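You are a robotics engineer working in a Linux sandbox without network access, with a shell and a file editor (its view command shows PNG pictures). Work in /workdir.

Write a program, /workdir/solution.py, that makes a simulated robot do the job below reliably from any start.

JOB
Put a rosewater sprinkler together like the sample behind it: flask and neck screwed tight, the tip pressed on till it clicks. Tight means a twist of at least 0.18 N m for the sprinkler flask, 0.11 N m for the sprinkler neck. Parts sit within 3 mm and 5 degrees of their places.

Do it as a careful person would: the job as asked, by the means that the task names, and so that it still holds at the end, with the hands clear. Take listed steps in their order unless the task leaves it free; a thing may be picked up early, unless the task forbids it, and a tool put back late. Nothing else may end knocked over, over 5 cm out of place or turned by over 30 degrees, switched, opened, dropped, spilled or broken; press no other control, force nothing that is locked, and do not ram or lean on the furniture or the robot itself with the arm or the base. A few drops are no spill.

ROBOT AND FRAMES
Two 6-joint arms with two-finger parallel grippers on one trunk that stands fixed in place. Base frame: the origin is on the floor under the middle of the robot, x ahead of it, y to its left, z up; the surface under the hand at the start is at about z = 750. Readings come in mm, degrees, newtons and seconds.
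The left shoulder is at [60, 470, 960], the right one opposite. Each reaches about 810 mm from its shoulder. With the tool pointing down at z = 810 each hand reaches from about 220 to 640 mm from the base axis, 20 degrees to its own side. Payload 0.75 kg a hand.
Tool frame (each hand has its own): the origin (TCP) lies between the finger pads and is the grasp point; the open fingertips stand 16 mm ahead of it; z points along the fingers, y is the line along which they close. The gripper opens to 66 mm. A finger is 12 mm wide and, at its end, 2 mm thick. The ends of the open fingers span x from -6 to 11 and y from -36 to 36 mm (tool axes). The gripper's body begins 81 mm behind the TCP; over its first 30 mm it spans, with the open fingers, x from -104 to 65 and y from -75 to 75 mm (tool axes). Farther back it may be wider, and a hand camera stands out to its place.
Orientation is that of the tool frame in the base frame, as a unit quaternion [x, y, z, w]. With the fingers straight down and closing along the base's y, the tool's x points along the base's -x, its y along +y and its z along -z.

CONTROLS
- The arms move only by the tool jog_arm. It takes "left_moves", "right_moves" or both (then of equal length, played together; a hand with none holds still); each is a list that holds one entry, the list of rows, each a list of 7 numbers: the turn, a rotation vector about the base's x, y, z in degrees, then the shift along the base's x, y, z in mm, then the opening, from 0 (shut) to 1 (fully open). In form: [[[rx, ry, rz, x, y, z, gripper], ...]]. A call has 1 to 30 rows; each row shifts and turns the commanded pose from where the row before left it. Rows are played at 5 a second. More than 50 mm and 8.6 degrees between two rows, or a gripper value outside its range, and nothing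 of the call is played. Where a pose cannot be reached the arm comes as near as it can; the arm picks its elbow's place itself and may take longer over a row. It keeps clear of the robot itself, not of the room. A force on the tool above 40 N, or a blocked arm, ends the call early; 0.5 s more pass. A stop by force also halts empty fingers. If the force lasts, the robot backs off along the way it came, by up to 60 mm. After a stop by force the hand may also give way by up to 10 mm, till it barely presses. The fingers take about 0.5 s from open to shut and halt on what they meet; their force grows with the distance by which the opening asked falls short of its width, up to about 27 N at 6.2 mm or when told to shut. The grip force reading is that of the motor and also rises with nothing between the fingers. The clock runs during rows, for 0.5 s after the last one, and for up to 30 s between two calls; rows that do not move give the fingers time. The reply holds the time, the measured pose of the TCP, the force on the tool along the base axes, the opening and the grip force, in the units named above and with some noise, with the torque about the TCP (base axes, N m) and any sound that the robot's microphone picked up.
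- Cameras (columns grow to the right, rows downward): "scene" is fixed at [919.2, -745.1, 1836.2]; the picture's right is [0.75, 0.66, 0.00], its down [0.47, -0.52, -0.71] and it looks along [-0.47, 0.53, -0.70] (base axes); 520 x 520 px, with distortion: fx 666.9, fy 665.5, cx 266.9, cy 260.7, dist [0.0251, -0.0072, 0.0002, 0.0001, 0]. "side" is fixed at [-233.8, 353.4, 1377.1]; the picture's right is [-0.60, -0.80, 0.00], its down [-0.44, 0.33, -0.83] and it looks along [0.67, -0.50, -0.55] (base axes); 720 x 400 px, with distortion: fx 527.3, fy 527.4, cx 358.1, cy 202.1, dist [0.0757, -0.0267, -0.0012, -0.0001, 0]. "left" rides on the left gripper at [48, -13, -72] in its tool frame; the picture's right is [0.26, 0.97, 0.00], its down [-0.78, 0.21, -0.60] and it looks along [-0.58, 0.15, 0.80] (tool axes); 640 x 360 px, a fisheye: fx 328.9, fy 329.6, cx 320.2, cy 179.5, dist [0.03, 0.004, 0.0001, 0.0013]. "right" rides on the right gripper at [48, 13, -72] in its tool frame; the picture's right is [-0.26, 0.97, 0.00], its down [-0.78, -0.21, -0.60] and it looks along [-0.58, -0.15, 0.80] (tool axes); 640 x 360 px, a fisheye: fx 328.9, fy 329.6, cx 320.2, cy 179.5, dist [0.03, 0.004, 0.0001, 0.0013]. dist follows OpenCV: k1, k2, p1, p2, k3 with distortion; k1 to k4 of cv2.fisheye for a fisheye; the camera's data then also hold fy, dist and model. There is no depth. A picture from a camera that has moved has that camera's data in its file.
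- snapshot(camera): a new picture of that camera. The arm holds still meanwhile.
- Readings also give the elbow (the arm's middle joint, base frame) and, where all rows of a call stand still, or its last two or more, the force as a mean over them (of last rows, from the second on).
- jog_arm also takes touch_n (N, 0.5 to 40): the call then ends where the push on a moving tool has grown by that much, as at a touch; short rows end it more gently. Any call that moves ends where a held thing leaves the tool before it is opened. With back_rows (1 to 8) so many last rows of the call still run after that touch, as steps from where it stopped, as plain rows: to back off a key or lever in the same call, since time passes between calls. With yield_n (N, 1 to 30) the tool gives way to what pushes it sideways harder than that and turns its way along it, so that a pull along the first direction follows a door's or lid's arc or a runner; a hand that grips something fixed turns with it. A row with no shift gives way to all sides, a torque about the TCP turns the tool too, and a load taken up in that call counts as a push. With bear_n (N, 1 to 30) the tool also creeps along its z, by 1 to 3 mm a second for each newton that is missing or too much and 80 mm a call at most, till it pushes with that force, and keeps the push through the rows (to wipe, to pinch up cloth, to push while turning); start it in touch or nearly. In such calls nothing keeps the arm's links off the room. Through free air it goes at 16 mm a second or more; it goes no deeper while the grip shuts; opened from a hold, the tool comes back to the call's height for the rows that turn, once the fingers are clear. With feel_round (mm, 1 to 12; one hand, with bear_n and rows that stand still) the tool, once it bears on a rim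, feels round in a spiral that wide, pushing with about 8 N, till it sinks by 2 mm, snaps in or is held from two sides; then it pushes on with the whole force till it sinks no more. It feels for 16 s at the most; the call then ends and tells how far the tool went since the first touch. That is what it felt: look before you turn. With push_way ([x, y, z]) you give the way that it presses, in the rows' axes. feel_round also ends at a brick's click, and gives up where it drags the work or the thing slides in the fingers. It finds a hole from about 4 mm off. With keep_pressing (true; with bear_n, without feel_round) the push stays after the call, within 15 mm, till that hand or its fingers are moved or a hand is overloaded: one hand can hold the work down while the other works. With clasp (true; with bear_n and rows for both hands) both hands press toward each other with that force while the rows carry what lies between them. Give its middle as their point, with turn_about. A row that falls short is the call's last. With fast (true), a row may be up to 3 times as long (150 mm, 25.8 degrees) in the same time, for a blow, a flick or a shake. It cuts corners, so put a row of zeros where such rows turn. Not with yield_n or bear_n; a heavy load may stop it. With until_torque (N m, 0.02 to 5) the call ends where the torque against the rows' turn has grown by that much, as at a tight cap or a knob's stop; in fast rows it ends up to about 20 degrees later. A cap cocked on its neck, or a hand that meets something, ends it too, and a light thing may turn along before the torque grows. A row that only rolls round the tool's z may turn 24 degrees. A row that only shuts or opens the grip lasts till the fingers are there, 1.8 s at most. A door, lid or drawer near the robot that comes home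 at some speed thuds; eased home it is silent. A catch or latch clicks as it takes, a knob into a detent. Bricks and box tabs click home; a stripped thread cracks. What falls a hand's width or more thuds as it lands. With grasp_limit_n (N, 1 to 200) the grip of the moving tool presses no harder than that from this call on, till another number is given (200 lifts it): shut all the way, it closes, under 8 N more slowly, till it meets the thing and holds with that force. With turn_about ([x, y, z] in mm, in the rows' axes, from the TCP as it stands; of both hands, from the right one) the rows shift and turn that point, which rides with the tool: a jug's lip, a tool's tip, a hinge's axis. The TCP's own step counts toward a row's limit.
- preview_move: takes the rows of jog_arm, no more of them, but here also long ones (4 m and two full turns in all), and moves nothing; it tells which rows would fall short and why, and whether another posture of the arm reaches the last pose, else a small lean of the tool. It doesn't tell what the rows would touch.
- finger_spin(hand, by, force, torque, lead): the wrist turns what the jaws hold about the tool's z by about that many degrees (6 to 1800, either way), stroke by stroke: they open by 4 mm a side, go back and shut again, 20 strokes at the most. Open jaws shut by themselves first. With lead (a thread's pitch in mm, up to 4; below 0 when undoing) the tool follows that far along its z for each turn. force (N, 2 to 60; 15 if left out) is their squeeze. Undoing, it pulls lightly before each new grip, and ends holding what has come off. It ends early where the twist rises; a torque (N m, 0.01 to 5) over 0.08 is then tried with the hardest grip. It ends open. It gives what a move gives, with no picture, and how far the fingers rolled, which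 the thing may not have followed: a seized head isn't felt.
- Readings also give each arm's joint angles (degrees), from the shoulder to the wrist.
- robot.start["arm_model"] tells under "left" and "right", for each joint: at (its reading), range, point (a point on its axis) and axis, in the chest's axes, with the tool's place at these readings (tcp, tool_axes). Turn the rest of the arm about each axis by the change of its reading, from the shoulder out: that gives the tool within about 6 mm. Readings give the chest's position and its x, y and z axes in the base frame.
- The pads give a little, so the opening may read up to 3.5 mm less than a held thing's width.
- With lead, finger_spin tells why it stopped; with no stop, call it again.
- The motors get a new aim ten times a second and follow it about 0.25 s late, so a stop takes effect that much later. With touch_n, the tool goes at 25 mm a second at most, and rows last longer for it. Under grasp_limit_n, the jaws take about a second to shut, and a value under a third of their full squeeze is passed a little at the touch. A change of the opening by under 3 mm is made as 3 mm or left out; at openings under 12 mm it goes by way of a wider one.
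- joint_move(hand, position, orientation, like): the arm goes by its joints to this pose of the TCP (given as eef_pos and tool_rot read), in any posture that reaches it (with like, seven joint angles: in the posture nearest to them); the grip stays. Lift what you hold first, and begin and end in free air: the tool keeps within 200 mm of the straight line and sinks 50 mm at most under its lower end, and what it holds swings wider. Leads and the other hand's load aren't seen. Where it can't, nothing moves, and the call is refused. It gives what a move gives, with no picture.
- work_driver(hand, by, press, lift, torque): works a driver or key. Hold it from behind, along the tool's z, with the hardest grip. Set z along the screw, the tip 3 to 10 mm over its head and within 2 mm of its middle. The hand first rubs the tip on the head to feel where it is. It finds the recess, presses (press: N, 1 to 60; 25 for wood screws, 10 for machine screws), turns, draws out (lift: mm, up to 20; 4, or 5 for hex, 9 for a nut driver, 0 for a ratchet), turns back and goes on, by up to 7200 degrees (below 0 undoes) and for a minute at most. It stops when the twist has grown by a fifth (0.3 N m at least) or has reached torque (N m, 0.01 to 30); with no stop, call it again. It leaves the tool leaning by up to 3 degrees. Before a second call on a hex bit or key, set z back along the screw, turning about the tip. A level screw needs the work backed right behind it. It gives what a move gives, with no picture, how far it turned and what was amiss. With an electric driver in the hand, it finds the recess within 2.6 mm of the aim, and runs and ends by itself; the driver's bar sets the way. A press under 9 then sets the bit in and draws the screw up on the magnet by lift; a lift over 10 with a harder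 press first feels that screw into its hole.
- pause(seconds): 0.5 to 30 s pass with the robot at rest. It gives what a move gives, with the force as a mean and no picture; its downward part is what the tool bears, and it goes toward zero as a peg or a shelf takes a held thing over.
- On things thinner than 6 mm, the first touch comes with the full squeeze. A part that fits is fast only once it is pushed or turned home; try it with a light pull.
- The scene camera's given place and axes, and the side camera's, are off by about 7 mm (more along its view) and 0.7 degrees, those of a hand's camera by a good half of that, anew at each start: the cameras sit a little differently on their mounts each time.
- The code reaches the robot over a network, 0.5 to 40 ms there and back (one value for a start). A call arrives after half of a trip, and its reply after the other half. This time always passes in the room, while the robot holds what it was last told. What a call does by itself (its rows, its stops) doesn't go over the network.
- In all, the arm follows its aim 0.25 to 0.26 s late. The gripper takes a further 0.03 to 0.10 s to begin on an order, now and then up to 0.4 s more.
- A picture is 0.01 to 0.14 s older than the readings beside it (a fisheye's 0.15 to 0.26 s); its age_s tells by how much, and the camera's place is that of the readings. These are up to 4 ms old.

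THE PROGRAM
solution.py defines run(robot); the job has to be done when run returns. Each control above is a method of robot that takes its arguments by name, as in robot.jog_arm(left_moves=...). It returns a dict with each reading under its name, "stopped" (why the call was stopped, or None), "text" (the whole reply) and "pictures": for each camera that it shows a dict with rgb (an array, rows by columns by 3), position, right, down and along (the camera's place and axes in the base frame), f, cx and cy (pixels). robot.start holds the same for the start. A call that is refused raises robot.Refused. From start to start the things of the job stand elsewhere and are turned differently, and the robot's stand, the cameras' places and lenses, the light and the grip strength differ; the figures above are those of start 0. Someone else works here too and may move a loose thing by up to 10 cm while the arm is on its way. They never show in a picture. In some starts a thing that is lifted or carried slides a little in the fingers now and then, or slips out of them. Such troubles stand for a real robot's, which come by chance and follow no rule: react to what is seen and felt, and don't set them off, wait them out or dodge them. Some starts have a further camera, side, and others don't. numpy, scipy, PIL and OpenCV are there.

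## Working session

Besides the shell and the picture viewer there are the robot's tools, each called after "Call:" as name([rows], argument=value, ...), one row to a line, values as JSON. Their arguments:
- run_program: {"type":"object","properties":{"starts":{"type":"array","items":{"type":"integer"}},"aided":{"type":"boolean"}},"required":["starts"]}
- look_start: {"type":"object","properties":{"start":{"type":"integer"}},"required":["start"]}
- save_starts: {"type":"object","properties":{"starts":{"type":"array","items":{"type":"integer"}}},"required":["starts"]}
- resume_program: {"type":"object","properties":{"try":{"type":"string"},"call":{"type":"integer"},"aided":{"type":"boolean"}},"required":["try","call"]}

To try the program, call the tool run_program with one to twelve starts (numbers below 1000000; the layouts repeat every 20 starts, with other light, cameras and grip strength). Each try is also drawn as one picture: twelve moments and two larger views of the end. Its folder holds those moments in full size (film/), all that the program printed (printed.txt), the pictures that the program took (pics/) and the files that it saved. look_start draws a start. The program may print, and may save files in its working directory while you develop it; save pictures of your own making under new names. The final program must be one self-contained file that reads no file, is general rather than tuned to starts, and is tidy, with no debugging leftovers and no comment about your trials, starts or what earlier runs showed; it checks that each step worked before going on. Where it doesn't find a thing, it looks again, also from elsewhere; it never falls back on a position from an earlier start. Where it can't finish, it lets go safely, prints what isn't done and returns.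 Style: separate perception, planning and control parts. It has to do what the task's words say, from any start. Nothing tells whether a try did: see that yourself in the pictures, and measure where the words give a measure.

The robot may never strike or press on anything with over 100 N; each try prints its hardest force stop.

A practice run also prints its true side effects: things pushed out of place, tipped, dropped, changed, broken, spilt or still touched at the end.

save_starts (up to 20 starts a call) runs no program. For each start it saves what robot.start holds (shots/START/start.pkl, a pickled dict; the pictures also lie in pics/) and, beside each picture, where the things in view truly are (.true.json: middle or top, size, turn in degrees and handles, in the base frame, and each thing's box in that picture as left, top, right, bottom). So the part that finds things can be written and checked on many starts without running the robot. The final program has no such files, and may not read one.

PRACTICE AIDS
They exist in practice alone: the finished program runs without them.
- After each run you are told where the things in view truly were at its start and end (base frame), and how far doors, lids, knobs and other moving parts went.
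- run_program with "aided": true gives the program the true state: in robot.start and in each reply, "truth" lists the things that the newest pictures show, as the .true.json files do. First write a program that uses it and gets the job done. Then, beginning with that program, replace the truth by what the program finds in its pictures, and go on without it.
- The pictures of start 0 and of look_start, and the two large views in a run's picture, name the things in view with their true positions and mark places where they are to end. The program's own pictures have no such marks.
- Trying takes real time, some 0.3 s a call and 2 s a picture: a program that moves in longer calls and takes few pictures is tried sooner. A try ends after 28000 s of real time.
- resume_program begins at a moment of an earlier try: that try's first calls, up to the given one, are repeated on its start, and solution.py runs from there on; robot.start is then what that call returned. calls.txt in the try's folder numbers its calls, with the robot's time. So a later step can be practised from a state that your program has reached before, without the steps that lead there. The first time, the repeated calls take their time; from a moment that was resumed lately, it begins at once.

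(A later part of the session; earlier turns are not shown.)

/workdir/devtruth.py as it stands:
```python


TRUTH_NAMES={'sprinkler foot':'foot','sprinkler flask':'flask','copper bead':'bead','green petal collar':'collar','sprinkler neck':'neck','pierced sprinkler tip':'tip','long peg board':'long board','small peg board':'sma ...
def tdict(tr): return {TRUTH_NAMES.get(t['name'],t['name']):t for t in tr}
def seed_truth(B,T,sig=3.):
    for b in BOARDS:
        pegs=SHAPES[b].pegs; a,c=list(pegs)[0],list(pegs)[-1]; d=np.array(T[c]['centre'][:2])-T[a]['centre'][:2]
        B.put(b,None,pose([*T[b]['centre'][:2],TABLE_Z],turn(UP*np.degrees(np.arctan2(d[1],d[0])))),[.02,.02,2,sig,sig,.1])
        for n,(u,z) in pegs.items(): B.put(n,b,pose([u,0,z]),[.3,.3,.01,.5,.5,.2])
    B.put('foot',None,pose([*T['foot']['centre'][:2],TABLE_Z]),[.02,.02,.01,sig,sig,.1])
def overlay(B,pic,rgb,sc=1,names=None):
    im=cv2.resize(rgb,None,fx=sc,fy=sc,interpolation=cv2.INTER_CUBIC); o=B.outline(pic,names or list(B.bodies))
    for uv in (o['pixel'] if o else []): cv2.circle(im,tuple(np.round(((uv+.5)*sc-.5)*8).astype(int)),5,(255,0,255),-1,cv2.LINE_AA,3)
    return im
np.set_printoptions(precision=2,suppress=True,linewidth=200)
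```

```bash
cd /workdir && sed -n 1,270p src/e_control.py
```

```text
# ======================================================================== control: one arm

class Arm:
    """Drives one arm to true poses, making up for the sag and the dead bands of its soft joints."""
    DEAD_BAND = np.array([0.14, 0.85, 0.2, 0.08, 0.15, 0.1])
    FINEST = np.array([0.04, 0.06, 0.06, 0.08, 0.08, 0.1])
    STIFFNESS = np.array([1.5, 3.5, 3.5, 0.5, 1.2, 0.3])
    WRIST_FRICTION = 0.04

    def __init__(self, hand, robot, eyes, planner):
        self.hand, self.robot, self.eyes, self.planner = hand, robot, eyes, planner
        self.belief, self.chain = eyes.belief, eyes.belief.chains[hand]
        side = 1 if hand == "left" else -1
        self.home = pose([250, 300 * side, 1080], tool_axes(-40 * side))
        self.command, self.command_known = read_pose(eyes.reading, hand), False
        self.sag = np.array([0.0, -1.0, -0.3, 0.0, 0.0, 0.0])
        self.opening = min(1.0, self.read("finger_gap") / OPENING)

    def read(self, name):
        return self.eyes.reading[self.hand + "_" + name]

    @property
    def joints(self):
        return self.belief.joints[self.hand]

    @property
    def tool(self):
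        return self.belief.pose(self.hand)

    def jump(self, command):
        """Goes to a pose by the joints, after which the commanded pose is known exactly."""
        like = self.chain.to_reading(self.joints)
        try:
            reply = self.robot.joint_move(hand=self.hand, position=command[:3, 3].tolist(), like=like,
                                          orientation=Rotation.from_matrix(command[:3, :3]).as_quat().tolist())
        except self.robot.Refused:
            return
        self.eyes.note(reply)
        self.command, self.command_known = command, not reply["stopped"]

    def recover_command(self):
        """A stop leaves the commanded pose unknown; this, in free air, makes it known again."""
        if not self.command_known:
            self.jump(self.command)

    def _play(self, commands, rest=0, **options):
        """Plays commanded poses as rows, then so many rows that stand still. Returns why it was stopped, if it was."""
        commands = [*commands, *[[self.command, *commands][-1]] * rest]
        for first in range(0, len(commands), 30):
            batch = [self.command, *commands[first:first + 30]]
            rows = [[*difference(b, a).tolist(), self.opening] for a, b in zip(batch, batch[1:])]
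            reply = self.robot.jog_arm(**{self.hand + "_moves": [rows]}, **options)
            self.eyes.note(reply)
            self.command = batch[-1]
            if reply["stopped"]:
                self.command, self.command_known = self.chain.forward(self.joints + self.sag), False
                return reply["stopped"]
        return None

    def _follow(self, path, push=0.0, free=True, rest=0):
        if path is None:
            raise Setback(f"the {self.hand} hand finds no way")
        path = np.array(path)
        steps = np.diff([self.joints, *path], axis=0)
        bend = self.chain.forward_rates(path[-1])[1][5] / DEG / 1000 * -push / self.STIFFNESS
        ways = np.where(np.abs(bend) > 0.05, np.sign(bend), np.clip(steps * len(path) / self.FINEST, -1, 1))
        aims = [self.command, *(self.chain.forward(aim) for aim in path + self.sag + bend + ways * self.DEAD_BAND)]
        commands = []
        for a, b in zip(aims, aims[1:]):
            change = difference(b, a)
            count = int(max(np.linalg.norm(change[3:]) / 45, np.linalg.norm(change[:3]) / 8)) + 1
            commands += [pose(a[:3, 3] + share * change[3:], turn(share * change[:3]) @ a[:3, :3])
                         for share in np.arange(1, count + 1) / count]
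        stopped = self._play(commands, rest)
        if stopped:
            raise Setback(f"the {self.hand} arm was stopped: {stopped}")
        if free:
            gain = 0.8 if np.abs(steps[:, :5].sum(0)).max() > 4 else 0.35
            self.sag = np.clip(self.sag + gain * np.abs(ways[-1]) * (path[-1] - self.joints), -4, 4)

    def go(self, goal, step=12.0, **manner):
        """Goes straight to a pose; push (N) adds a downward force, and free tells that nothing is being touched."""
        self._follow(self.planner.line(self.hand, self.joints, goal, step), **manner)

    def travel(self, goal, load=None):
        """Goes to a pose over whatever is in the way and comes to rest there."""
        self._follow(self.planner.route(self.hand, goal, self.read("finger_gap"), load), rest=2)
        self.recover_command()

    def settle(self, goal, leeway, tolerance=0.6, tries=4):
        """Corrects until the tool is at a pose, or up to so much above or below it."""
        for _ in range(tries):
            miss = difference(goal, self.tool)
            if np.linalg.norm(miss[3:5]) < tolerance and abs(miss[5]) < leeway and np.abs(miss[:2]).max() < tolerance:
                return
            self.go(shifted(goal, -miss[5] * UP) if 0 < miss[5] < leeway else goal, step=2.0)

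    def press(self, force, goal=None):
        """Bears down with about this force where the tool stands; zero takes the force off."""
        self.go(self.tool if goal is None else goal, push=force, free=False, rest=1)

    def roll(self, angle, step=20.0, rest=0, **options):
        """Turns the tool about its own z. Returns why it was stopped, if it was."""
        count = int(abs(angle) / step) + 1
        return self._play([self.command @ pose(rotation=turn(UP * angle * k / count)) for k in range(1, count + 1)],
                          rest, **options)

    def twist(self, readings):
        """The mean twist that the tool exerts about its z, less the wrist's own friction."""
        torques = [self.read("torque")]
        while len(torques) < readings:
            self._play([], rest=1)
            torques.append(self.read("torque"))
        return -np.mean(torques, axis=0) @ self.tool[:3, 2] - self.WRIST_FRICTION

    def holds_something(self):
        return self.opening == 0 and self.read("finger_gap") > 5

    def set_gap(self, gap):
        self.opening = float(min(1.0, gap / OPENING))
        self._play([], rest=4)


# ======================================================================== control: the job

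class Assembler:
    """Carries out the steps of the job and checks each of them."""
    ON_TABLE = (0.02, 0.02, 0.01, 2.0, 2.0, 0.1)
    ON_STUD = (0.7, 0.7, 0.01, 0.4, 0.4, 1.5)
    IN_HAND = (1.5, 1.5, 0.01, 0.8, 0.8, 0.7)
    NUDGED = (0, 0, 0, 1.5, 1.5, 0)
    FOOT_WEIGHT = 4.0
    STROKE_START, STROKE_END = 160.0, -150.0
    FREE_TURN = 1050.0
    MOST_SETBACKS = 10

    def __init__(self, robot):
        self.eyes = Eyes(robot)
        self.belief = self.eyes.belief
        self.planner = Planner(self.belief)
        self.arms = {hand: Arm(hand, robot, self.eyes, self.planner) for hand in HANDS}
        self.to_do = list(PARTS)[1:]
        self.turned = dict.fromkeys(PARTS, 0.0)

    def held(self, hand):
        return next((name for name, body in self.belief.bodies.items() if body.parent == hand), None)

    def load(self, hand):
        part = self.held(hand)
        return Gripper.around(SHAPES[part], self.belief.relative(part, hand)) if part else None

    def park(self, hand):
        arm = self.arms[hand]
        if np.linalg.norm((arm.tool - arm.home)[:3, 3]) > 40:
            arm.travel(arm.home, self.load(hand))

    def use(self, hand):
        """The arm of a hand, with the other one out of its way."""
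        self.park(OTHER[hand])
        return self.arms[hand]

    def height(self, part):
        return self.belief.relative(part, PARTS[part].base)[2, 3]

    def top(self, point, radius):
        """The height of the highest thing that stands so near to a point."""
        points = np.vstack([[*point[:2], TABLE_Z], *self.planner.room().points.values()])
        return points[np.linalg.norm((points - point)[:, :2], axis=1) < radius, 2].max()

    # ---------------------------------------------------------------- looking

    def see(self, cameras, *needed):
        """Looks through these cameras and makes sure that the needed things are still where they were."""
        eyes = self.eyes
        for camera in cameras:
            eyes.moved.clear()
            eyes.look(camera)
            for name in needed:
                if any(name in self.belief.stack(mover) for mover in eyes.moved):
                    raise Setback(f"the {name} has been moved")
                if eyes.misfits(name):
                    raise Setback(f"the {name} is not where it was")

    def survey(self):
        """Finds the things from above, then learns the errors of both arms and cameras from nearer views."""
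        eyes, belief, pictures = self.eyes, self.belief, []
        for views in (slice(2), slice(2, None)):
            for hand in HANDS:
                arm = self.use(hand)
                for view in self.planner.overviews(hand)[views]:
                    if views.stop or eyes.missing - {"sample"}:
                        arm.travel(view, self.load(hand))
                        pictures.append(eyes.look(hand))
        if eyes.missing - {"sample"}:
            raise Setback("not found: " + ", ".join(eyes.missing))
        self.planner.mark_area()
        for hand, board in zip(HANDS[::-1], BOARDS[::-1]):
            pictures += self.look_closer(hand, (2 * belief.position(board) + belief.position("foot")) / 3)
        for part in self.to_do:
            if not belief.carrier(part) and eyes.absent(part, pictures):
                belief.bodies.pop(part, None)
        if not eyes.moved:
            eyes.refit(pictures)
        if self.planner.table_edge == np.inf:
            self.planner.table_edge = eyes.table_edge(self.planner.area[:, 0].min())
        for part in self.to_do:
            if part not in belief.bodies:
                self.find(part, pictures)
        eyes.first_survey = eyes.first_survey or (belief.copy(), pictures)

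    def look_closer(self, hand, point, nearer=0):
        arm, pictures = self.use(hand), []
        for view in self.planner.close_views(hand, point, nearer):
            arm.travel(view, self.load(hand))
            pictures.append(self.eyes.look(hand))
        return pictures

    def find(self, part, pictures):
        """Looks for a lost part in the pictures of a survey, then from near by at the places where it seems to be."""
        belief = self.belief
        for rough in self.eyes.glimpse(part, pictures):
            belief.put(part, None, rough, self.eyes.ASTRAY)
            middle = outward(rough, SHAPES[part].height / 2 * UP)
            near = self.look_closer(min(HANDS, key=lambda hand: self.planner.reach(hand, middle)), middle, nearer=75)
            belief.bodies.pop(part)
            if near and self.eyes.pin_down(part, rough, near):
                self.trace(self.arms["left"], part, "FOUND", belief.pose(part)[:3, 2:].T)
                place = belief.relative(part, PARTS[part].base)
                if np.linalg.norm(place[:2, 3]) < 4 and abs(place[2, 3] - PARTS[part].loose) < 3:
                    self.seat(part, PARTS[part].loose)
                return
        raise Setback(f"the {part} is not found")

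    # ---------------------------------------------------------------- taking

    def check_hold(self, arm, part):
        if not arm.holds_something():
            raise Setback(f"the {part} is no longer in the {arm.hand} hand")

    def hover(self, arm, part, grip, axes):
        """Goes with open fingers to just over a part, stopping to look before it sinks among its neighbours."""
        def over(height):
            return self.planner.above(arm.hand, backed_off(self.planner.grasp(grip, part, axes), 30), height)
        arm.set_gap(approach_gap(grip))
        grasp = self.planner.grasp(grip, part, axes)[:3, 3]
        lowest = max(self.top(grasp, 35) + 35, grasp[2] + 45)
        highest = max(lowest, self.top(grasp, 130) + 35)
        arm.travel(over(highest))
        self.see([arm.hand], part)
        for height in np.linspace(highest, lowest, round((highest - lowest) / 30) + 1)[1:]:
            arm.go(over(height), rest=2)
            self.see([arm.hand], part)

    def close_in(self, arm, part, grip, axes):
        """Comes down around a part, looking on the way, and shuts the fingers on it."""
        for rise in (22, 7):
            arm.go(backed_off(self.planner.grasp(grip, part, axes), rise), rest=2)
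            self.see([arm.hand], part)
        arm.settle(self.planner.grasp(grip, part, axes), 1.2)
        arm.set_gap(0)
        if not -4.5 < arm.read("finger_gap") - grip.width < 1.5:
            raise Setback(f"the {arm.hand} hand has no proper grip on the {part}")

    def grasp(self, part, bottom):
        """Shuts a free hand on a part in a way that lets it bring the part to a point. Returns the arm."""
        choice = self.planner.grip(part, bottom, [hand for hand in HANDS if not self.held(hand)])
        if choice is None:
            raise Setback(f"no grip for the {part} is in reach")
```

```bash
cd /workdir && sed -n 271,530p src/e_control.py
```

```text
        _, hand, axes = choice
        arm = self.use(hand)
        self.hover(arm, part, PARTS[part].carry, axes)
        self.close_in(arm, part, PARTS[part].carry, axes)
        return arm

    def take(self, part):
        belief = self.belief
        arm = self.grasp(part, outward(belief.pose(PARTS[part].base), PARTS[part].loose * UP))
        sigma = self.IN_HAND if belief.bodies[part].parent else np.multiply(self.IN_HAND, 2.5)
        belief.hand_over(part, arm.hand, sigma)
        self.turned[part] = 0.0
        self.see([arm.hand])
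        start = arm.tool
        arm.go(shifted(start, 20 * UP), step=3, free=False)
        arm.go(shifted(start, 34 * UP), step=5, rest=2)
        self.check_hold(arm, part)
        belief.loosen(part, sigma)
        self.see([arm.hand], part)

    # ---------------------------------------------------------------- putting

    def putting_axes(self, arm, part, hold, bottom):
        putting = self.planner.putting(arm.hand, part, hold, bottom, self.planner.room())
        if putting is None:
            raise Setback(f"the {part} cannot be put down as it is held")
        return putting[1]

    def rise(self, arm):
        """Goes straight up until the fingers and their load are over what stands beneath them."""
        start, load = arm.tool, self.load(arm.hand)
        boxes = Gripper.fingers(arm.read("finger_gap")) if load is None else np.concatenate([Gripper.fingers(0), load])
        climb = self.top(start[:3, 3], 45) + 10 - Gripper.lowest(boxes, start)
        if climb > 0:
            arm.go(shifted(start, min(climb, 12 if load is None else 30) * UP), step=6, free=False)
            arm.go(self.planner.above(arm.hand, arm.tool, start[2, 3] + max(climb, 15)), rest=2)

    def let_go(self, arm):
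        arm.press(0)
        arm.set_gap(arm.read("finger_gap") + 26)
        self.rise(arm)

    def move_foot(self, way):
        """Slides the foot, by the top part that holds it, over the table: it is too heavy to be lifted at arm's length."""
        belief = self.belief
        handle = [name for name in belief.stack("foot") if name not in ("collar", "tip")][-1]
        bend, bottom = np.array(way) + belief.position(handle) - belief.position("foot")
        arm = self.grasp(handle, bottom)
        hold = belief.relative(handle, arm.hand)
        goal = holding_pose(hold, bottom, self.putting_axes(arm, handle, hold, bottom))
        belief.hand_over("foot", arm.hand, self.IN_HAND)
        try:
            for stage in (holding_pose(hold, bend, arm.tool[:3, :3]), goal):
                arm.go(stage, step=5, push=-self.FOOT_WEIGHT, free=False, rest=1)
                self.trace(arm, "foot")
                self.check_hold(arm, handle)
            arm.go(shifted(goal, -UP), step=2, free=False, rest=1)
        finally:
            belief.put("foot", None, pose([*belief.position("foot")[:2], TABLE_Z]), self.ON_TABLE)
        self.let_go(arm)
        self.see([arm.hand], "foot")

    def site_foot(self):
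        """Brings the foot to where the hands can work on it. Once it bears parts, it is moved only if it has to be."""
        place, way = self.belief.position("foot"), self.planner.slide()
        if self.planner.driver(place) and (len(self.belief.stack("foot")) > 1 or way is None):
            return
        if way is None:
            raise Setback("there is no room in reach for the foot")
        if np.linalg.norm(way[-1] - place) > 10:
            self.move_foot(way)

    def watch(self, arm, point):
        """Brings the other hand to where it sees a point from the side. Returns the cameras that see the point."""
        other = self.arms[OTHER[arm.hand]]
        lookout = self.planner.lookout(other.hand, point)
        if lookout is None:
            return [arm.hand]
        other.travel(lookout)
        return [arm.hand, other.hand]

    def put_on(self, arm, part):
        """Lowers a held part over the stud of its base until it rests. Returns the cameras that see it there."""
        belief, base, rest = self.belief, PARTS[part].base, PARTS[part].loose
        entry = SHAPES[base].height
        axes = self.putting_axes(arm, part, belief.relative(part, arm.hand), belief.position(base) + rest * UP)

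        def over(height):
            return holding_pose(belief.relative(part, arm.hand), outward(belief.pose(base), height * UP), axes)

        def look(loosen=True):
            self.check_hold(arm, part)
            if loosen:
                belief.loosen(part, self.IN_HAND)
                belief.loosen("foot", self.NUDGED)
            self.see(cameras, part, "foot")
            self.trace(arm, part)

        self.park(OTHER[arm.hand])
        arm.travel(self.planner.above(arm.hand, over(entry), over(entry + 30)[2, 3]), self.load(arm.hand))
        cameras = self.watch(arm, outward(belief.pose(base), entry * UP))
        look()
        for _ in range(6):
            arm.go(over(entry + 14), step=5, rest=2)
            look(loosen=False)
            arm.go(over(entry + 7), step=2, rest=2)
            look(loosen=False)
            arm.settle(over(entry + 3.5), 2.2)
            arm.go(over(entry - 4), step=1.5, free=False, rest=1)
            self.trace(arm, part)
            for push in (0, 1.5, 3):
                if self.height(part) > rest + 0.5 and (push < 2 or self.height(part) < entry - 3):
                    deepest = rest - 1 if self.height(part) < entry - 3 else self.height(part) - 3
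                    arm.go(over(deepest), step=2, push=push, free=False, rest=1)
                    self.trace(arm, part)
            look()
            if self.height(part) < rest + 1.5:
                self.seat(part, rest)
                return cameras
            arm.go(shifted(arm.tool, (entry + 16 - self.height(part)) * UP), step=3, free=False, rest=2)
            look()
        raise Setback(f"the {part} does not go onto the {base}")

    def seat(self, part, height):
        self.belief.put(part, PARTS[part].base, pose(height * UP), self.ON_STUD)
        self.belief.loosen("foot", self.NUDGED)

    # ---------------------------------------------------------------- screwing

    def screw(self, part, holder):
        """Turns a part that rests on its thread until it is tight, taking hold anew for each stroke of the wrist."""
        belief, grip = self.belief, PARTS[part].thread.grip
        in_place = holder and holder.hand == self.planner.driver(belief.position("foot")) and angle_between(holder.tool[:3, 2], -UP) < 2.5
        if in_place:
            self.spin(holder, part)
        if holder:
            self.let_go(holder)
            self.see([holder.hand], part)
        self.site_foot()
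        arm = self.use(self.planner.driver(belief.position("foot")))
        heading = self.planner.heading(arm.hand, belief.position("foot"))
        if not in_place:
            self.hover(arm, part, grip, tool_axes(heading))
        arm.set_gap(approach_gap(grip))
        for _ in range(8):
            arm.go(shifted(grasp_pose(grip, belief.pose(part), tool_axes(heading + arm.joints[5])), 26 * UP))
            arm.recover_command()
            arm.roll(arm.joints[5] - self.STROKE_START)
            self.close_in(arm, part, grip, tool_axes(heading + self.STROKE_START))
            if self.spin(arm, part) and self.tighten(arm, part):
                self.let_go(arm)
                self.seat(part, PARTS[part].home)
                return arm
            arm.press(0)
            arm.set_gap(approach_gap(grip))
            arm.go(shifted(arm.tool, 10 * UP), step=6, free=False)
        raise Setback(f"the {part} does not get tight")

    def spin(self, arm, part):
        """Turns a gripped part quickly along the free length of its thread. Returns whether the wrist can go on to tighten."""
        start, loose, home = arm.joints[5], PARTS[part].loose, PARTS[part].home
        angle, stopped = min(start - self.STROKE_END, self.FREE_TURN - self.turned[part]), None
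        if angle > 10:
            arm.press(4)
            stopped = arm.roll(angle, until_torque=0.1)
            self.turned[part] = self.FREE_TURN if stopped else self.turned[part] + angle
            self.trace(arm, part, self.turned[part])
        self.seat(part, loose + (home - loose) * self.turned[part] / self.FREE_TURN)
        return not stopped and arm.joints[5] > self.STROKE_END + 80

    def tighten(self, arm, part):
        """Turns a gripped part in small steps until the twist is well over what is needed or grows no more."""
        _, needed, push = PARTS[part].thread
        twist, strains = 0.0, []
        arm.press(push)
        while arm.joints[5] > self.STROKE_END and len(strains) < 14:
            if arm.roll(8.0 if twist < 0.4 * needed else 3.0, rest=2):
                return False
            self.check_hold(arm, part)
            twist = arm.twist(1)
            if twist > 0.5 * needed or len(strains) > 1:
                twist = arm.twist(5)
                strains += [twist] * bool(twist > 0.5 * needed)
            self.trace(arm, part, 'twist %.3f' % twist)
            if twist > 1.3 * needed + 0.03:
                return True
        return len(strains) > 2 and np.mean(sorted(strains)[-3:]) > needed + 0.03

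    # ---------------------------------------------------------------- pressing

    def press_home(self, part, holder):
        """Pushes a part down, harder and harder, until it clicks."""
        arm = holder or self.grasp(part, self.belief.position(part))
        start, clicked = arm.tool, False
        for force in (6, 9, 11, 13, 15, 17):
            arm.press(force, pose([*start[:2, 3], arm.tool[2, 3]], start[:3, :3]))
            self.trace(arm, part, force)
            clicked = any(sound in self.eyes.reading["text"] for sound in ("snap", "click"))
            if clicked:
                self.seat(part, PARTS[part].home)
                break
        self.let_go(arm)
        if not clicked:
            raise Setback(f"the {part} does not click")

    # ---------------------------------------------------------------- the whole

    def fit(self, part):
        """Brings a part from wherever it is to its place and fastens it."""
        belief, holder, cameras = self.belief, None, []
        if part not in belief.stack("foot"):
            self.site_foot()
            if not belief.carrier(part):
                self.take(part)
            holder = self.arms[belief.carrier(part)]
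            cameras = self.put_on(holder, part)
        if PARTS[part].thread:
            arm = self.screw(part, holder)
            cameras = self.watch(arm, belief.position(part))
        elif PARTS[part].home < PARTS[part].loose:
            self.press_home(part, holder)
        elif holder:
            self.let_go(holder)
        self.see(cameras, part)
        self.trace(self.arms["left"], part, "FITTED")
        if abs(self.height(part) - PARTS[part].home) > 2.5:
            raise Setback(f"the {part} does not sit in its place")

    def withdraw(self):
        """Gets both hands clear of the work; what one of them carries stays in it."""
        for arm in self.arms.values():
            if not arm.holds_something():
                self.belief.bodies.pop(self.held(arm.hand), None)
            if self.held(arm.hand):
                self.rise(arm)
            else:
                self.let_go(arm)
        for hand in sorted(HANDS, key=lambda hand: -self.arms[hand].tool[2, 3]):
            self.park(hand)

    def assemble(self):
        for arm in self.arms.values():
            arm.jump(arm.home)
        for attempt in range(self.MOST_SETBACKS):
            try:
                if attempt:
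                    self.withdraw()
                self.survey()
                while self.to_do:
                    self.fit(self.to_do[0])
                    self.to_do.pop(0)
                self.withdraw()
                return
            except Setback as setback:
                print(f"Setback: {setback}.")

    def trace(self, *args):
        pass
```

```bash
cd /workdir && cat hold.py && cat t23.py && cat e11.py && cat e15.py && cat dev3.py
```

```text
import os
SLID=(4.0,4.0,0.01,0.8,0.8,1.0)
def trace_slide(self,picture,part):
    belief,shape,hand=self.belief,SHAPES[part],picture.camera
    tool,hold,camera=belief.pose(hand),belief.relative(part,hand),belief.camera_frame(picture)[0]
    bare=copy(picture); bare.masked=np.zeros_like(picture.masked)
    pivot=outward(hold,PARTS[part].carry.height*UP)
    step=np.clip(330/shape.height,4,10)
    shifts=np.array(list(product(np.arange(-9,9.1,1),[0],np.arange(-3,15,1))))
    down=unit(-tool[2,:3]*[1,0,1]); aside=np.linalg.norm(shifts-np.maximum(shifts@down,0)[:,None]*down,axis=1)
    found=[]
    for rx,ry in product(np.arange(-3,4) if part!='neck' else [0],np.arange(-3,4)):
        place=pose(pivot,turn([rx*step,ry*step,0]))@pose(-pivot)@hold
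        inner,outer=(p+shifts[:,None] for p in probes(shape,place,inward(tool,camera[:3,3]),1/picture.lens.focal[0],0.2))
        contrast=bare.contrast(inverse(tool)@camera,inner,outer,shape.material)[0].mean(1)/(1+(aside/7)**2)
        found.append((contrast.max(),shifted(place,shifts[contrast.argmax()]),aside[contrast.argmax()]))
    found.sort(key=lambda e:-e[0])
    res=[]
    for place,sigma in [(hold,IN_HAND)]+[(f[1],SLID) for f in found[:10]]:
        trial=belief.copy(); trial.put(part,hand,place,sigma); trial.observe(picture,[part])
        o=trial.outline(picture,[part]); m,q=picture.match(o,np.full(len(o['kind']),1.1)); a=q*(np.abs(m)<1.2); mine=o['name']==part
        limb=a[mine&(o['kind']==LIMB)]; cr=a[mine&(o['kind']==CREASE)]
        H=trial.relative(part,hand); sh=outward(H,PARTS[part].carry.height*UP)-pivot; asd=np.linalg.norm(sh-max(sh@down,0)*down)
        res.append(((limb.mean()+(cr.mean() if shape.bore and len(cr) else 0))/(1+(asd/7)**2),H,limb.mean(),cr.mean() if len(cr) else 0,asd))
    best=max(res[1:],key=lambda e:e[0]); self.dbg='old %.2f/%.2f/%.1f new %.2f/%.2f/%.1f pre %.2f'%(*res[0][2:],*best[2:],found[0][0])
    if best[0]>1.15*res[0][0]: belief.put(part,hand,best[1],SLID); self.dbg+=' *'
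Eyes.trace_slide=trace_slide
import sys,time,json,pickle,glob
for f in('src/a_geometry.py','src/b_belief.py','src/c_eyes.py','devtruth.py'): exec(open(f).read())
exec(open('hold.py').read())
from tools import grid,save
def setup(r):
    S=STARTS.setdefault(r['run'],None) or pickle.load(open(r['run']+'/log.pkl','rb'))[0][2]; STARTS[r['run']]=S
    class F: start=S
    E=Eyes(F); B=E.belief; vars(B).update(pickle.loads(pickle.dumps(r['state']))); B.bodies={k:Body(SHAPES[k],*v) for k,v in r['bodies'].items()}
    data=json.load(open(r['file'][:-3]+'json')); data['rgb']=cv2.imread(r['file'])[...,::-1].copy()
    return E,B,Picture(r['hand'],data,r['joints'],r['gaps']),data['rgb']
STARTS={}
REC=[r for f in sorted(glob.glob('runs/034_*/held.pkl')) for r in pickle.load(open(f,'rb'))]
def slid(r): s=int(r['run'].split('start')[1]); return (s,r['part']) in((5,'flask'),(9,'bead'),(12,'neck'),(12,'bead'),(2,'bead'))
IN_HAND=(1.5,1.5,.01,.8,.8,.7)
def err(a,b,part): return np.linalg.norm((a-b)[:2,3]),abs((a-b)[2,3]),angle_between(a[:3,2],b[:3,2])
if __name__=='__main__':
    mode=sys.argv[1]; rng=np.random.default_rng(0); ims=[]
    if mode=='real':
        for r in REC:
            if slid(r) and r['part'] in sys.argv[2:]:
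                E,B,pic,rgb=setup(r); p=r['part']; h=r['hand']
                first=[q for q in REC if q['run']==r['run'] and q['part']==p and q['n']<=r['n'] and q['hand']==h][0]
                B.put(p,h,first['hold'] if r['run'].endswith(('9','5')) or p=='neck' else r['before'],IN_HAND); t=time.time(); E.trace_slide(pic,p); t=time.time()-t; f=B.observe(pic,list(B.bodies))[p]; H=B.relative(p,h)
                print(r['run'][9:],r['n'],p,outward(H,PARTS[p].carry.height*UP).round(1),(H[:2,2]*57.3).round(1),'tilt %.0f T %d'%(angle_between(B.pose(p)[:3,2],UP),r['tilt']),'gap',r['gap'],'fit %.2f was %.2f'%(f[0],r['fit'][0]),E.dbg,'%.1fs'%t)
                ims.append(overlay(B,pic,rgb,names=[p])[:,160:480])
        save('a',grid(ims[:18],6))
    else:
        for p in sys.argv[2:]:
            rs=[r for r in REC if r['part']==p and not slid(r)]; out=[]
            for r in rs[::int(mode[1:])]:
                E,B,pic,rgb=setup(r); h=r['hand']; H0=r['hold']; piv=outward(H0,PARTS[p].carry.height*UP)
                B2=B.copy(); B2.put(p,h,H0,IN_HAND); B2.observe(pic,list(B.bodies)); H0=B2.relative(p,h)
                k=mode[0]=='s'; up=r['tool'][2,:3]*[1,0,1]
                rx,ry={'bead':(30,25),'collar':(20,25),'flask':(8,15),'tip':(15,20),'neck':(1,12)}[p]
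                P=pose(piv+k*(up*rng.uniform(1,11 if p in('flask','neck','tip') else 6)+[rng.uniform(-2,2),0,0]),turn(k*rng.uniform(-1,1,3)*[rx,ry,0]))@pose(-piv)@H0
                B.put(p,h,P,IN_HAND); t=time.time(); E.trace_slide(pic,p); t=time.time()-t; B.observe(pic,list(B.bodies)); e=err(B.relative(p,h),H0,p); out.append(e)
                if e[0]>1.2 or e[1]>1.5 or e[2]>5: print('  ',r['run'][9:],r['n'],np.round(e,1),E.dbg); ims.append(overlay(B,pic,rgb,names=[p])[:,160:480])
            print(p,len(out),'median',np.median(out,0),'max',np.max(out,0),'%.1fs'%t,flush=True)
        if ims: save('a',grid(ims[:18],6))
def run(robot):
    R=spy_on(robot); A=R.A=Assembler(R); t=time.time()
    try: A.MOST_SETBACKS=4; A.assemble(); print('!! left:',A.to_do,'%.0fs'%(time.time()-t))
    except Exception: print('!!',traceback.format_exc())
    finally: pickle.dump(R.log,open('log.pkl','wb'))
import random
def run(robot):
    """drop test: drops parts on purpose to practise the recovery"""
    R=spy_on(robot); A=R.A=Assembler(R); t=time.time(); rng=np.random.default_rng(int(abs(robot.start['left_eef_pos'][0])*10)); B=A.belief
    rec=[]; look1=Eyes.look
    def look(s,c):
        p=look1(s,c); p.rgb=R.rgb; return p
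    Eyes.look=look
    def slim(p): q=copy(p); q.colour=q.materials=q.masked=None; return vars(q)
    g0=Eyes.glimpse; p0=Eyes.pin_down
    def state(s): return {k:v for k,v in vars(s.belief.copy()).items() if k not in('chains','bodies')},{n:(b.parent,b.place) for n,b in s.belief.bodies.items()}
    def keep(pics): return [dict(camera=p.camera,joints=p.joints,gaps=p.gaps,rgb=p.rgb) for p in pics]
    def glimpse(s,part,pics):
        t=time.time(); st=state(s); r=g0(s,part,pics); rec.append(('glimpse',part,st,keep(pics),R.T[part])); print('  glimpse',part,[(f[:3,3].round(),f[:3,2].round(1)) for f in r],'T',R.T[part]['centre'],R.T[part]['tilt'],'%.0fs'%(time.time()-t)); return r
    def pin(s,part,rough,pics):
        t=time.time(); st=state(s); r=p0(s,part,rough,pics); rec.append(('pin',part,st,keep(pics),R.T[part],rough)); print('  pin',part,r,r and (outward(B.pose(part),SHAPES[part].height/2*UP),angle_between(B.pose(part)[:3,2],UP)),'T',R.T[part]['centre'],R.T[part]['tilt'],'%.0fs'%(time.time()-t)); return r
    Eyes.glimpse=glimpse; Eyes.pin_down=pin
    dropped=set(); take0=Assembler.take
    def take(s,part):
        take0(s,part)
        if part not in dropped and part in DROP:
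            dropped.add(part); arm=s.arms[B.carrier(part)]; d=(B.position('foot')-B.position(part))*[1,1,0]
            arm.go(shifted(arm.tool,rng.uniform(5,25)*UP)); arm.go(shifted(arm.tool,unit(d)*rng.uniform(0,25)+[*rng.normal(0,4,2),0]),rest=1)
            arm.set_gap(66); arm.set_gap(66); print('!! dropped',part); raise Setback('dropped')
    Assembler.take=take
    try: A.MOST_SETBACKS=9; A.assemble(); print('!! left:',A.to_do,'%.0fs'%(time.time()-t))
    except Exception: print('!!',traceback.format_exc())
    finally: pickle.dump(R.log,open('log.pkl','wb')); pickle.dump(rec,open('rec.pkl','wb'))
DROP=list(PARTS)

import pickle,time,traceback,sys
LOG=open('dev.txt','w'); print0=print
def print(*a,**k): print0(*a,**k,file=LOG,flush=True); str(a[0]).startswith(('Set','!!','Not')) and print0(*a)
class Spy:
    """robot proxy that logs calls"""
    def __init__(s,robot): s.r=robot; s.start=robot.start; s.Refused=robot.Refused; s.log=[('start',{},robot.start)]; s.T=tdict(robot.start.get('truth',[])); s.rgb=None; s.A=None
    def __getattr__(s,name):
        def f(**k):
            r=getattr(s.r,name)(**k); s.log.append((name,k,{a:b for a,b in r.items() if a!='pictures'})); N=tdict(r.get('truth',[]))
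            E=s.A.eyes.reading if name=='snapshot' else r
            for n,t in N.items():
                if n in s.T and np.linalg.norm(np.subtract(t['centre'],s.T[n]['centre']))>4 and not s.A.belief.carrier(n):
                    d=[np.subtract(E[h+'_eef_pos'],s.T[n]['centre']).round() for h in HANDS]
                    print('   MOVED #%d'%(len(s.log)-1),n,s.T[n]['centre'],t['centre'],t['yaw']-s.T[n]['yaw'],t['tilt'],'hand',min(d,key=np.linalg.norm))
            s.T.update(N)
            if name=='snapshot': s.rgb=r['pictures'][k['camera']]['rgb']
            else:
                x=' | '.join(l for l in r['text'].split('\n') if not l.startswith(('left_','right_','clock','chest','left joints','right joints','stops so')))
                if x: print('   !#%d'%(len(s.log)-1),x[:260])
            return r
        return f
NPIC=[0]
def spy_on(robot):
    R=Spy(robot); look0=Eyes.look; seek0=Eyes.seek
    def seek(s,p,n):
        r=seek0(s,p,n); s.txt+=' [%s%s]'%(n[:4],'+' if r else '-'); return r
    def look(s,c):
        s.txt=''; pic=look0(s,c); NPIC[0]+=1; B=s.belief; held=[n for n,b in B.bodies.items() if b.parent==c]
        print('  look',NPIC[0],'#%d'%(len(R.log)-1),c[0],' '.join('%s:%.2f'%(k[:4],v[0]) for k,v in s.fits.items() if v[1]>20),s.txt,*['hold %s %s'%(B.relative(n,c)[:3,3],B.relative(n,c)[:2,2]*57.3) for n in held])
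        cv2.imwrite('o%02d.jpg'%NPIC[0],overlay(B,pic,R.rgb)[...,::-1]); return pic
    Eyes.look=look; Eyes.seek=seek
    def trace(s,arm,part,*x):
        B=s.belief; rel=B.relative(part,PARTS[part].base) if part!='foot' else B.pose(part); t=R.T.get(part); f=R.T.get('foot')
        print('    ',part,'#%d'%(len(R.log)-1),'rel',rel[:3,3],'tilt %.1f'%angle_between(rel[:3,2],UP),'z %.1f roll %.1f lag %.1f'%(arm.tool[2,3],arm.joints[5],arm.chain.solve(arm.command,arm.joints)[5]-arm.joints[5]),'F',arm.read('force'),'Tz',arm.read('torque')[2],'gap',arm.read('finger_gap'),*x,'' if t is None else 'T y%d t%d z%d fy%d'%(t['yaw'],t['tilt'],t['foot_top_z'][0],f['yaw']))
    Assembler.trace=trace
    for nm in('survey','take','move_foot','put_on','screw','press_home','withdraw'):
        def wrap(nm,f):
            def g(s,*a): print('==',nm,*[getattr(x,'hand',x) for x in a],'#%d'%(len(R.log)-1)); return f(s,*a)
            return g
        setattr(Assembler,nm,wrap(nm,getattr(Assembler,nm)))
    return R
```

```bash
cd /workdir && cat ed.py && cat t8.py && cat t21.py && cat sm.py && for s in 5 9 12 2; do echo start $s; python t21.py runs/034_start$s 2>&1 | tail -20; done
```

```text
class Ed:
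    def __init__(s,p): s.p='/workdir/'+p; s.s=open(s.p).read()
    def rep(s,a,b):
        assert s.s.count(a)>=1,a
        s.s=s.s.replace(a,b); s.save(); return s
    def between(s,a,b,new):
        i=s.s.index(a); j=s.s.index(b,i) if b else len(s.s); s.s=s.s[:i]+new+s.s[j:]; s.save(); return s
    def save(s): open(s.p,'w').write(s.s)
import time,sys
for f in('src/a_geometry.py','src/b_belief.py','src/c_eyes.py','src/d_planning.py','devtruth.py'): exec(open(f).read())
from tools import *
class Fake:
    def snapshot(s,camera): return s.r
for s in (map(int,sys.argv[1:]) if sys.argv[1:] else range(20)):
    S=load(s); T=tdict(list(truth(s).values())); F=Fake(); F.start=F.r=S; E=Eyes(F); B=E.belief; seed_truth(B,T); P=Planner(B); P.mark_area(); t=time.time()
    B.put('sample',None,pose([*T['sample']['centre'][:2],750]),[.1]*6); P.table_edge=E.table_edge(P.area[:,0].min()); seed_truth(B,T)
    if s==8: B.put('foot',None,pose([569,88,750]),[.1]*6); P.mark_area()
    way=P.slide(); t1=time.time()-t
    if way is None: print(s,'no site'); continue
    site=way[1]; out='%2d edge %d move %3d+%3d site %d,%d L%d R%d'%(s,P.table_edge,np.linalg.norm(way[0]-B.position('foot')),np.linalg.norm(site-way[0]),*site[:2],P.reach('left',site),P.reach('right',site))
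    for n,p in PARTS.items():
        bottom=site if n=='foot' else B.position(p.base)+p.loose*UP
        g=P.grip(n,bottom); out+=' | %s '%n[:4]+('%s%2d/%4d %.1f'%(g[1][0],angle_between(g[2][:,2],-UP)+.5,(bearing(g[2][:,1])-90-P.heading(g[1],B.position(n))+180)%360-180,g[0]) if g else 'NONE')
        B.put(n,p.base,pose(site if n=='foot' else p.home*UP),[.1]*6)
    print(out,'%.1f %.1fs'%(t1,time.time()-t))
import sys,pickle
for f in('src/a_geometry.py','src/b_belief.py','devtruth.py'): exec(open(f).read())
for d in sys.argv[1:]:
    L=pickle.load(open(f'runs/{d}/log.pkl','rb')); print(d); last={}; E=None
    for i,(n,k,r) in enumerate(L):
        if 'left_eef_pos' in r: E=r
        T=tdict(r.get('truth',[]))
        for h in HANDS:
            tool=read_pose(E,h)
            for p in PARTS:
                if p in T and p!='foot' and E[h+'_finger_force']>15 and E[h+'_finger_gap']>4:
                    c=inward(tool,T[p]['centre'])
                    if np.linalg.norm(c)<30:
                        o=last.get(p)
                        if o is None or np.linalg.norm(c-o[0])>2.2 or abs(T[p]['tilt']-o[1])>3 or abs(E[h+'_finger_gap']-o[2])>0.7:
                            print('  #%d t%.0f'%(i,E['clock']),h[0],p,c.round(1),'tilt',T[p]['tilt'],'tooltilt %.0f'%angle_between(tool[:3,2],-UP),'z',T[p]['centre'][2],'gap',E[h+'_finger_gap'],'f',E[h+'_finger_force']); last[p]=c,T[p]['tilt'],E[h+'_finger_gap']
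        if r.get('stopped') and 'left the' in r['stopped']: print('  #%d t%.0f'%(i,E['clock']),'LOST',{p:(T[p]['centre'],T[p]['tilt']) for p in last if p in T and p==list(last)[-1]})
import sys,re,glob
# compact summary of dev logs
for d in sorted(glob.glob(f'runs/{sys.argv[1]}_start*'),key=lambda x:int(x.split('start')[1])):
    L=open(d+'/dev.txt').read().split('\n'); out=[]; first={}; tw={}; tries={}; sec=None
    for l in L:
        if l.startswith('=='): sec=l.split()[1]
        m=re.match(r'     (\w+) #.*T y(-?\d+) t(\d+) z(\d+) fy(-?\d+)',l)
        if m:
            p=m[1]; y,t,z,fy=map(int,m.groups()[1:])
            if sec=='put_on': first[p]=y-fy; tries[p]=tries.get(p,0)+1
            x=re.search(r'twist (-?[\d.]+)',l)
            if x: tw.setdefault(p,[]).append(float(x[1]))
            if 'FITTED' in l:
                s='%s n%d t%d z%d'%(p[:4],tries.get(p,0),t,z)
                if p in tw:
                    a=(first[p]-(y-fy)+180)%360-180
                    if p=='flask': fl=y-fy
                    s+=' %ddeg %.2f/%d'%(a,max(tw[p]),len(tw[p]))
                out.append(s)
        if 'MOVED' in l or l.startswith(('Set','!!')) or (l.startswith('   !') and 'snap' not in l): out.append('\n      '+l.strip()[:170]+'\n   ')
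    print(d.split('start')[1],' | '.join(out).rstrip())
start 5
Traceback (most recent call last):
  File "/workdir/t21.py", line 4, in <module>
    L=pickle.load(open(f'runs/{d}/log.pkl','rb')); print(d); last={}; E=None
                  ~~~~^^^^^^^^^^^^^^^^^^^^^^^^^^
FileNotFoundError: [Errno 2] No such file or directory: 'runs/runs/034_start5/log.pkl'
start 9
Traceback (most recent call last):
  File "/workdir/t21.py", line 4, in <module>
    L=pickle.load(open(f'runs/{d}/log.pkl','rb')); print(d); last={}; E=None
                  ~~~~^^^^^^^^^^^^^^^^^^^^^^^^^^
FileNotFoundError: [Errno 2] No such file or directory: 'runs/runs/034_start9/log.pkl'
start 12
Traceback (most recent call last):
  File "/workdir/t21.py", line 4, in <module>
    L=pickle.load(open(f'runs/{d}/log.pkl','rb')); print(d); last={}; E=None
                  ~~~~^^^^^^^^^^^^^^^^^^^^^^^^^^
FileNotFoundError: [Errno 2] No such file or directory: 'runs/runs/034_start12/log.pkl'
start 2
Traceback (most recent call last):
  File "/workdir/t21.py", line 4, in <module>
    L=pickle.load(open(f'runs/{d}/log.pkl','rb')); print(d); last={}; E=None
                  ~~~~^^^^^^^^^^^^^^^^^^^^^^^^^^
FileNotFoundError: [Errno 2] No such file or directory: 'runs/runs/034_start2/log.pkl'
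```

```bash
cd /workdir && export OMP_NUM_THREADS=1; python t21.py 034_start5 034_start9 034_start12 034_start2 2>&1 | cut -c1-150 | head -90
```

```text
034_start5
  #62 t141 r bead [3.5 3.  8.4] tilt 1 tooltilt 10 z 777.0 gap 28.8 f 31.1
  #67 t151 r bead [-3.5  3.5 11.5] tilt 2 tooltilt 10 z 854.0 gap 28.8 f 30.8
  #105 t208 l flask [ 0.3 -0.2 -0.1] tilt 0 tooltilt 13 z 808.0 gap 56.1 f 30.9
  #107 t211 l flask [ 3.5 -1.1  9.2] tilt 1 tooltilt 12 z 815.0 gap 55.7 f 30.9
  #110 t219 l flask [-0.1 -4.3 10.9] tilt 4 tooltilt 7 z 873.0 gap 55.7 f 31.2
  #118 t243 l flask [-1.1 -9.6 12.5] tilt 9 tooltilt 3 z 1060.0 gap 55.4 f 29.9
  #122 t262 l flask [ 5.2 -9.  13.2] tilt 14 tooltilt 4 z 1029.0 gap 55.4 f 30.4
  #124 t266 l flask [ 5.5 -8.9 13.8] tilt 4 tooltilt 10 z 1011.0 gap 55.4 f 30.1
  #126 t273 l flask [  0.5 -10.8  12.4] tilt 12 tooltilt 3 z 1075.0 gap 55.4 f 30.1
  #139 t318 l flask [ 7.6 -5.1 13.2] tilt 1 tooltilt 15 z 928.0 gap 55.4 f 30.5
  #141 t324 l flask [-2.2 -5.4 13.8] tilt 15 tooltilt 4 z 931.0 gap 55.4 f 30.8
  #146 t342 l flask [  0.  -10.8  13. ] tilt 13 tooltilt 2 z 1075.0 gap 55.4 f 30.8
  #148 t348 l flask [ 4.7 -8.5 13.8] tilt 15 tooltilt 4 z 1028.0 gap 55.4 f 30.1
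  #150 t352 l flask [ 5.8 -8.5 14.1] tilt 5 tooltilt 10 z 1008.0 gap 55.4 f 30.2
  #152 t359 l flask [  0.3 -10.4  12.9] tilt 13 tooltilt 3 z 1074.0 gap 55.4 f 29.9
  #165 t403 l flask [ 7.4 -5.6 13.9] tilt 2 tooltilt 15 z 926.0 gap 55.4 f 30.2
  #167 t410 l flask [-2.3 -4.6 13.2] tilt 16 tooltilt 4 z 931.0 gap 55.4 f 29.2
  #172 t427 l flask [  0.4 -10.7  12.2] tilt 14 tooltilt 3 z 1074.0 gap 55.4 f 30.0
  #174 t433 l flask [ 5.1 -8.7 13.6] tilt 17 tooltilt 4 z 1028.0 gap 55.4 f 30.1
  #176 t437 l flask [ 5.6 -8.4 14.2] tilt 6 tooltilt 11 z 1009.0 gap 55.4 f 30.1
  #178 t442 LOST {'flask': ([466.0, 429.0, 777.0], 107)}
034_start9
  #65 t155 l bead [-2.7  1.   4.8] tilt 0 tooltilt 18 z 777.0 gap 29.2 f 32.9
  #70 t166 l bead [ 0.8 -0.4  8. ] tilt 20 tooltilt 19 z 854.0 gap 27.5 f 33.0
  #79 t200 l bead [ 2.3 -4.5 10.3] tilt 29 tooltilt 2 z 1074.0 gap 27.2 f 33.1
  #80 t205 l bead [ 4.8 -2.3  9.9] tilt 29 tooltilt 3 z 1029.0 gap 27.2 f 32.7
  #82 t209 l bead [ 4.1 -2.1  9.7] tilt 25 tooltilt 10 z 1012.0 gap 27.2 f 33.1
  #84 t216 l bead [ 2.5 -5.5 10.1] tilt 28 tooltilt 3 z 1076.0 gap 27.2 f 32.7
  #99 t264 l bead [ 6.8 -2.2 10.2] tilt 23 tooltilt 16 z 934.0 gap 27.2 f 33.0
  #101 t271 l bead [ 0.4 -3.1 10.9] tilt 29 tooltilt 4 z 930.0 gap 27.2 f 33.1
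  #104 t279 l bead [ 1.4 -0.1  9.9] tilt 24 tooltilt 25 z 878.0 gap 27.2 f 33.3
  #123 t312 l bead [ 3.8  0.7 12.6] tilt 65 tooltilt 17 z 816.0 gap 19.5 f 33.3
  #128 t318 l bead [ 6.  -1.2 16.9] tilt 91 tooltilt 17 z 829.0 gap 13.8 f 32.1
  #134 t329 l bead [ 6.8 -5.3 18.6] tilt 91 tooltilt 2 z 1066.0 gap 13.8 f 33.1
  #137 t344 l bead [ 9.8 -3.3 17.7] tilt 90 tooltilt 3 z 1022.0 gap 13.8 f 33.0
  #141 t355 l bead [ 6.8 -5.5 18.1] tilt 91 tooltilt 3 z 1069.0 gap 13.8 f 32.0
  #156 t403 l bead [12.3 -2.3 18.2] tilt 90 tooltilt 16 z 924.0 gap 13.8 f 32.7
  #158 t410 l bead [ 4.9 -3.5 18.8] tilt 90 tooltilt 4 z 923.0 gap 13.8 f 33.1
  #161 t418 l bead [ 6.1 -0.9 17.5] tilt 91 tooltilt 25 z 869.0 gap 13.8 f 32.9
  #174 t464 l bead [ 7.5 -6.1 17.7] tilt 91 tooltilt 2 z 1069.0 gap 13.8 f 33.4
  #175 t469 l bead [ 9.6 -3.4 17.9] tilt 90 tooltilt 3 z 1023.0 gap 13.8 f 33.0
  #179 t480 l bead [ 7.2 -5.4 18.2] tilt 90 tooltilt 3 z 1070.0 gap 13.8 f 32.8
  #194 t526 LOST {'bead': ([283.0, 439.0, 770.0], 7)}
034_start12
  #47 t122 l bead [-0.8  0.8  6.5] tilt 2 tooltilt 28 z 777.0 gap 29.5 f 32.7
  #52 t130 LOST {'bead': ([408.0, -29.0, 769.0], 0)}
  #114 t304 l bead [ 2.4  0.6 13.1] tilt 0 tooltilt 19 z 769.0 gap 29.3 f 33.1
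  #114 t304 l tip [24.4 -4.  -1.6] tilt 0 tooltilt 19 z 776.0 gap 29.3 f 33.1
  #119 t312 LOST {'tip': ([384.0, -17.0, 776.0], 0)}
  #178 t467 r bead [ 2.1 -2.2 10.3] tilt 0 tooltilt 32 z 757.0 gap 29.3 f 33.2
  #183 t478 r bead [ 2.6 -2.8 12.5] tilt 9 tooltilt 24 z 827.0 gap 29.3 f 32.5
  #184 t482 r bead [ 3.3 -2.9 14.4] tilt 3 tooltilt 31 z 848.0 gap 29.3 f 33.2
  #235 t555 l flask [-1.   0.  -2.1] tilt 0 tooltilt 1 z 808.0 gap 56.9 f 33.1
  #375 t766 l collar [ 0.9  0.9 10.2] tilt 1 tooltilt 12 z 776.0 gap 38.4 f 32.9
  #381 t782 l collar [ 1.5  0.  12.4] tilt 2 tooltilt 13 z 928.0 gap 38.4 f 32.7
  #416 t828 l neck [-10.3   1.8  -6.5] tilt 0 tooltilt 36 z 812.0 gap 14.4 f 32.9
  #418 t830 l neck [-5.8  2.   0.2] tilt 0 tooltilt 35 z 816.0 gap 13.7 f 33.2
  #428 t856 l neck [-3.5  0.4  1.2] tilt 34 tooltilt 2 z 1084.0 gap 13.7 f 32.6
  #432 t871 l neck [-4.1  2.1  0.6] tilt 26 tooltilt 10 z 1022.0 gap 13.7 f 32.9
  #434 t878 l neck [-3.6  0.1  1.9] tilt 34 tooltilt 2 z 1086.0 gap 13.7 f 33.1
  #452 t933 l neck [-1.8  1.5  3.3] tilt 21 tooltilt 15 z 940.0 gap 13.4 f 32.1
  #455 t941 l neck [-1.9 -0.1  3.4] tilt 36 tooltilt 2 z 937.0 gap 13.4 f 33.3
  #458 t948 l neck [-2.9  1.8  3.9] tilt 3 tooltilt 38 z 972.0 gap 13.4 f 33.7
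034_start2
  #85 t232 l bead [-0.6 -8.1 12.6] tilt 0 tooltilt 27 z 777.0 gap 29.7 f 25.1
  #90 t238 LOST {'bead': ([368.0, -118.0, 777.0], 0)}
  #152 t413 l bead [  2.  -11.1  11. ] tilt 9 tooltilt 26 z 850.0 gap 29.0 f 25.3
  #161 t429 l bead [  3.1 -11.7  10.6] tilt 5 tooltilt 26 z 831.0 gap 29.0 f 25.3
  #176 t442 l bead [ 3.5 -9.4 11.9] tilt 5 tooltilt 26 z 829.0 gap 29.0 f 24.8
  #203 t482 l flask [-2.  -1.3  0.5] tilt 0 tooltilt 3 z 808.0 gap 56.3 f 24.7
  #208 t492 l flask [-3.4 -2.5  2.1] tilt 1 tooltilt 4 z 888.0 gap 56.3 f 25.1
  #246 t535 l flask [1.6 3.4 2.5] tilt 0 tooltilt 3 z 855.0 gap 56.3 f 24.8
  #265 t566 l flask [4.8 2.1 0.8] tilt 0 tooltilt 4 z 855.0 gap 56.1 f 25.0
  #267 t572 l flask [1.9 4.  0.4] tilt 0 tooltilt 4 z 854.0 gap 56.1 f 25.3
  #278 t586 l flask [3.8 1.6 2.5] tilt 0 tooltilt 4 z 854.0 gap 56.5 f 25.2
  #280 t592 l flask [1.1 4.1 2.2] tilt 0 tooltilt 4 z 853.0 gap 56.5 f 25.4
  #294 t608 l flask [4.4 1.7 1.9] tilt 0 tooltilt 4 z 853.0 gap 57.0 f 24.7
  #296 t612 l flask [-0.9  4.3  1.4] tilt 0 tooltilt 4 z 852.0 gap 57.0 f 25.2
  #310 t628 l flask [5.6 2.4 0.5] tilt 0 tooltilt 4 z 852.0 gap 56.5 f 25.1
  #315 t634 l flask [6.3 0.1 0.3] tilt 0 tooltilt 4 z 852.0 gap 56.5 f 24.8
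  #336 t651 l flask [ 5.5 -2.   0.1] tilt 0 tooltilt 4 z 852.0 gap 56.5 f 25.0
  #382 t709 l collar [ 3.8 -1.1 11.5] tilt 1 tooltilt 4 z 776.0 gap 38.5 f 24.4
  #387 t720 l collar [-3.3 -2.2 14.3] tilt 2 tooltilt 4 z 929.0 gap 38.5 f 25.1
  #424 t777 r neck [-2.5 -3.8 -3.7] tilt 0 tooltilt 30 z 813.0 gap 14.5 f 24.8
  #429 t788 r neck [-7.4  4.5 -4.5] tilt 11 tooltilt 19 z 955.0 gap 13.9 f 25.1
  #430 t790 r neck [-10.3   2.8  -4.7] tilt 0 tooltilt 27 z 981.0 gap 13.9 f 24.4
  #470 t855 l neck [  4.8   3.6 -25.5] tilt 0 tooltilt 4 z 943.0 gap 22.4 f 24.7
  #472 t860 l neck [  0.6   5.3 -26. ] tilt 0 tooltilt 4 z 942.0 gap 22.4 f 24.6
  #486 t877 l neck [  3.7   2.7 -25.7] tilt 0 tooltilt 4 z 942.0 gap 22.4 f 24.4
```

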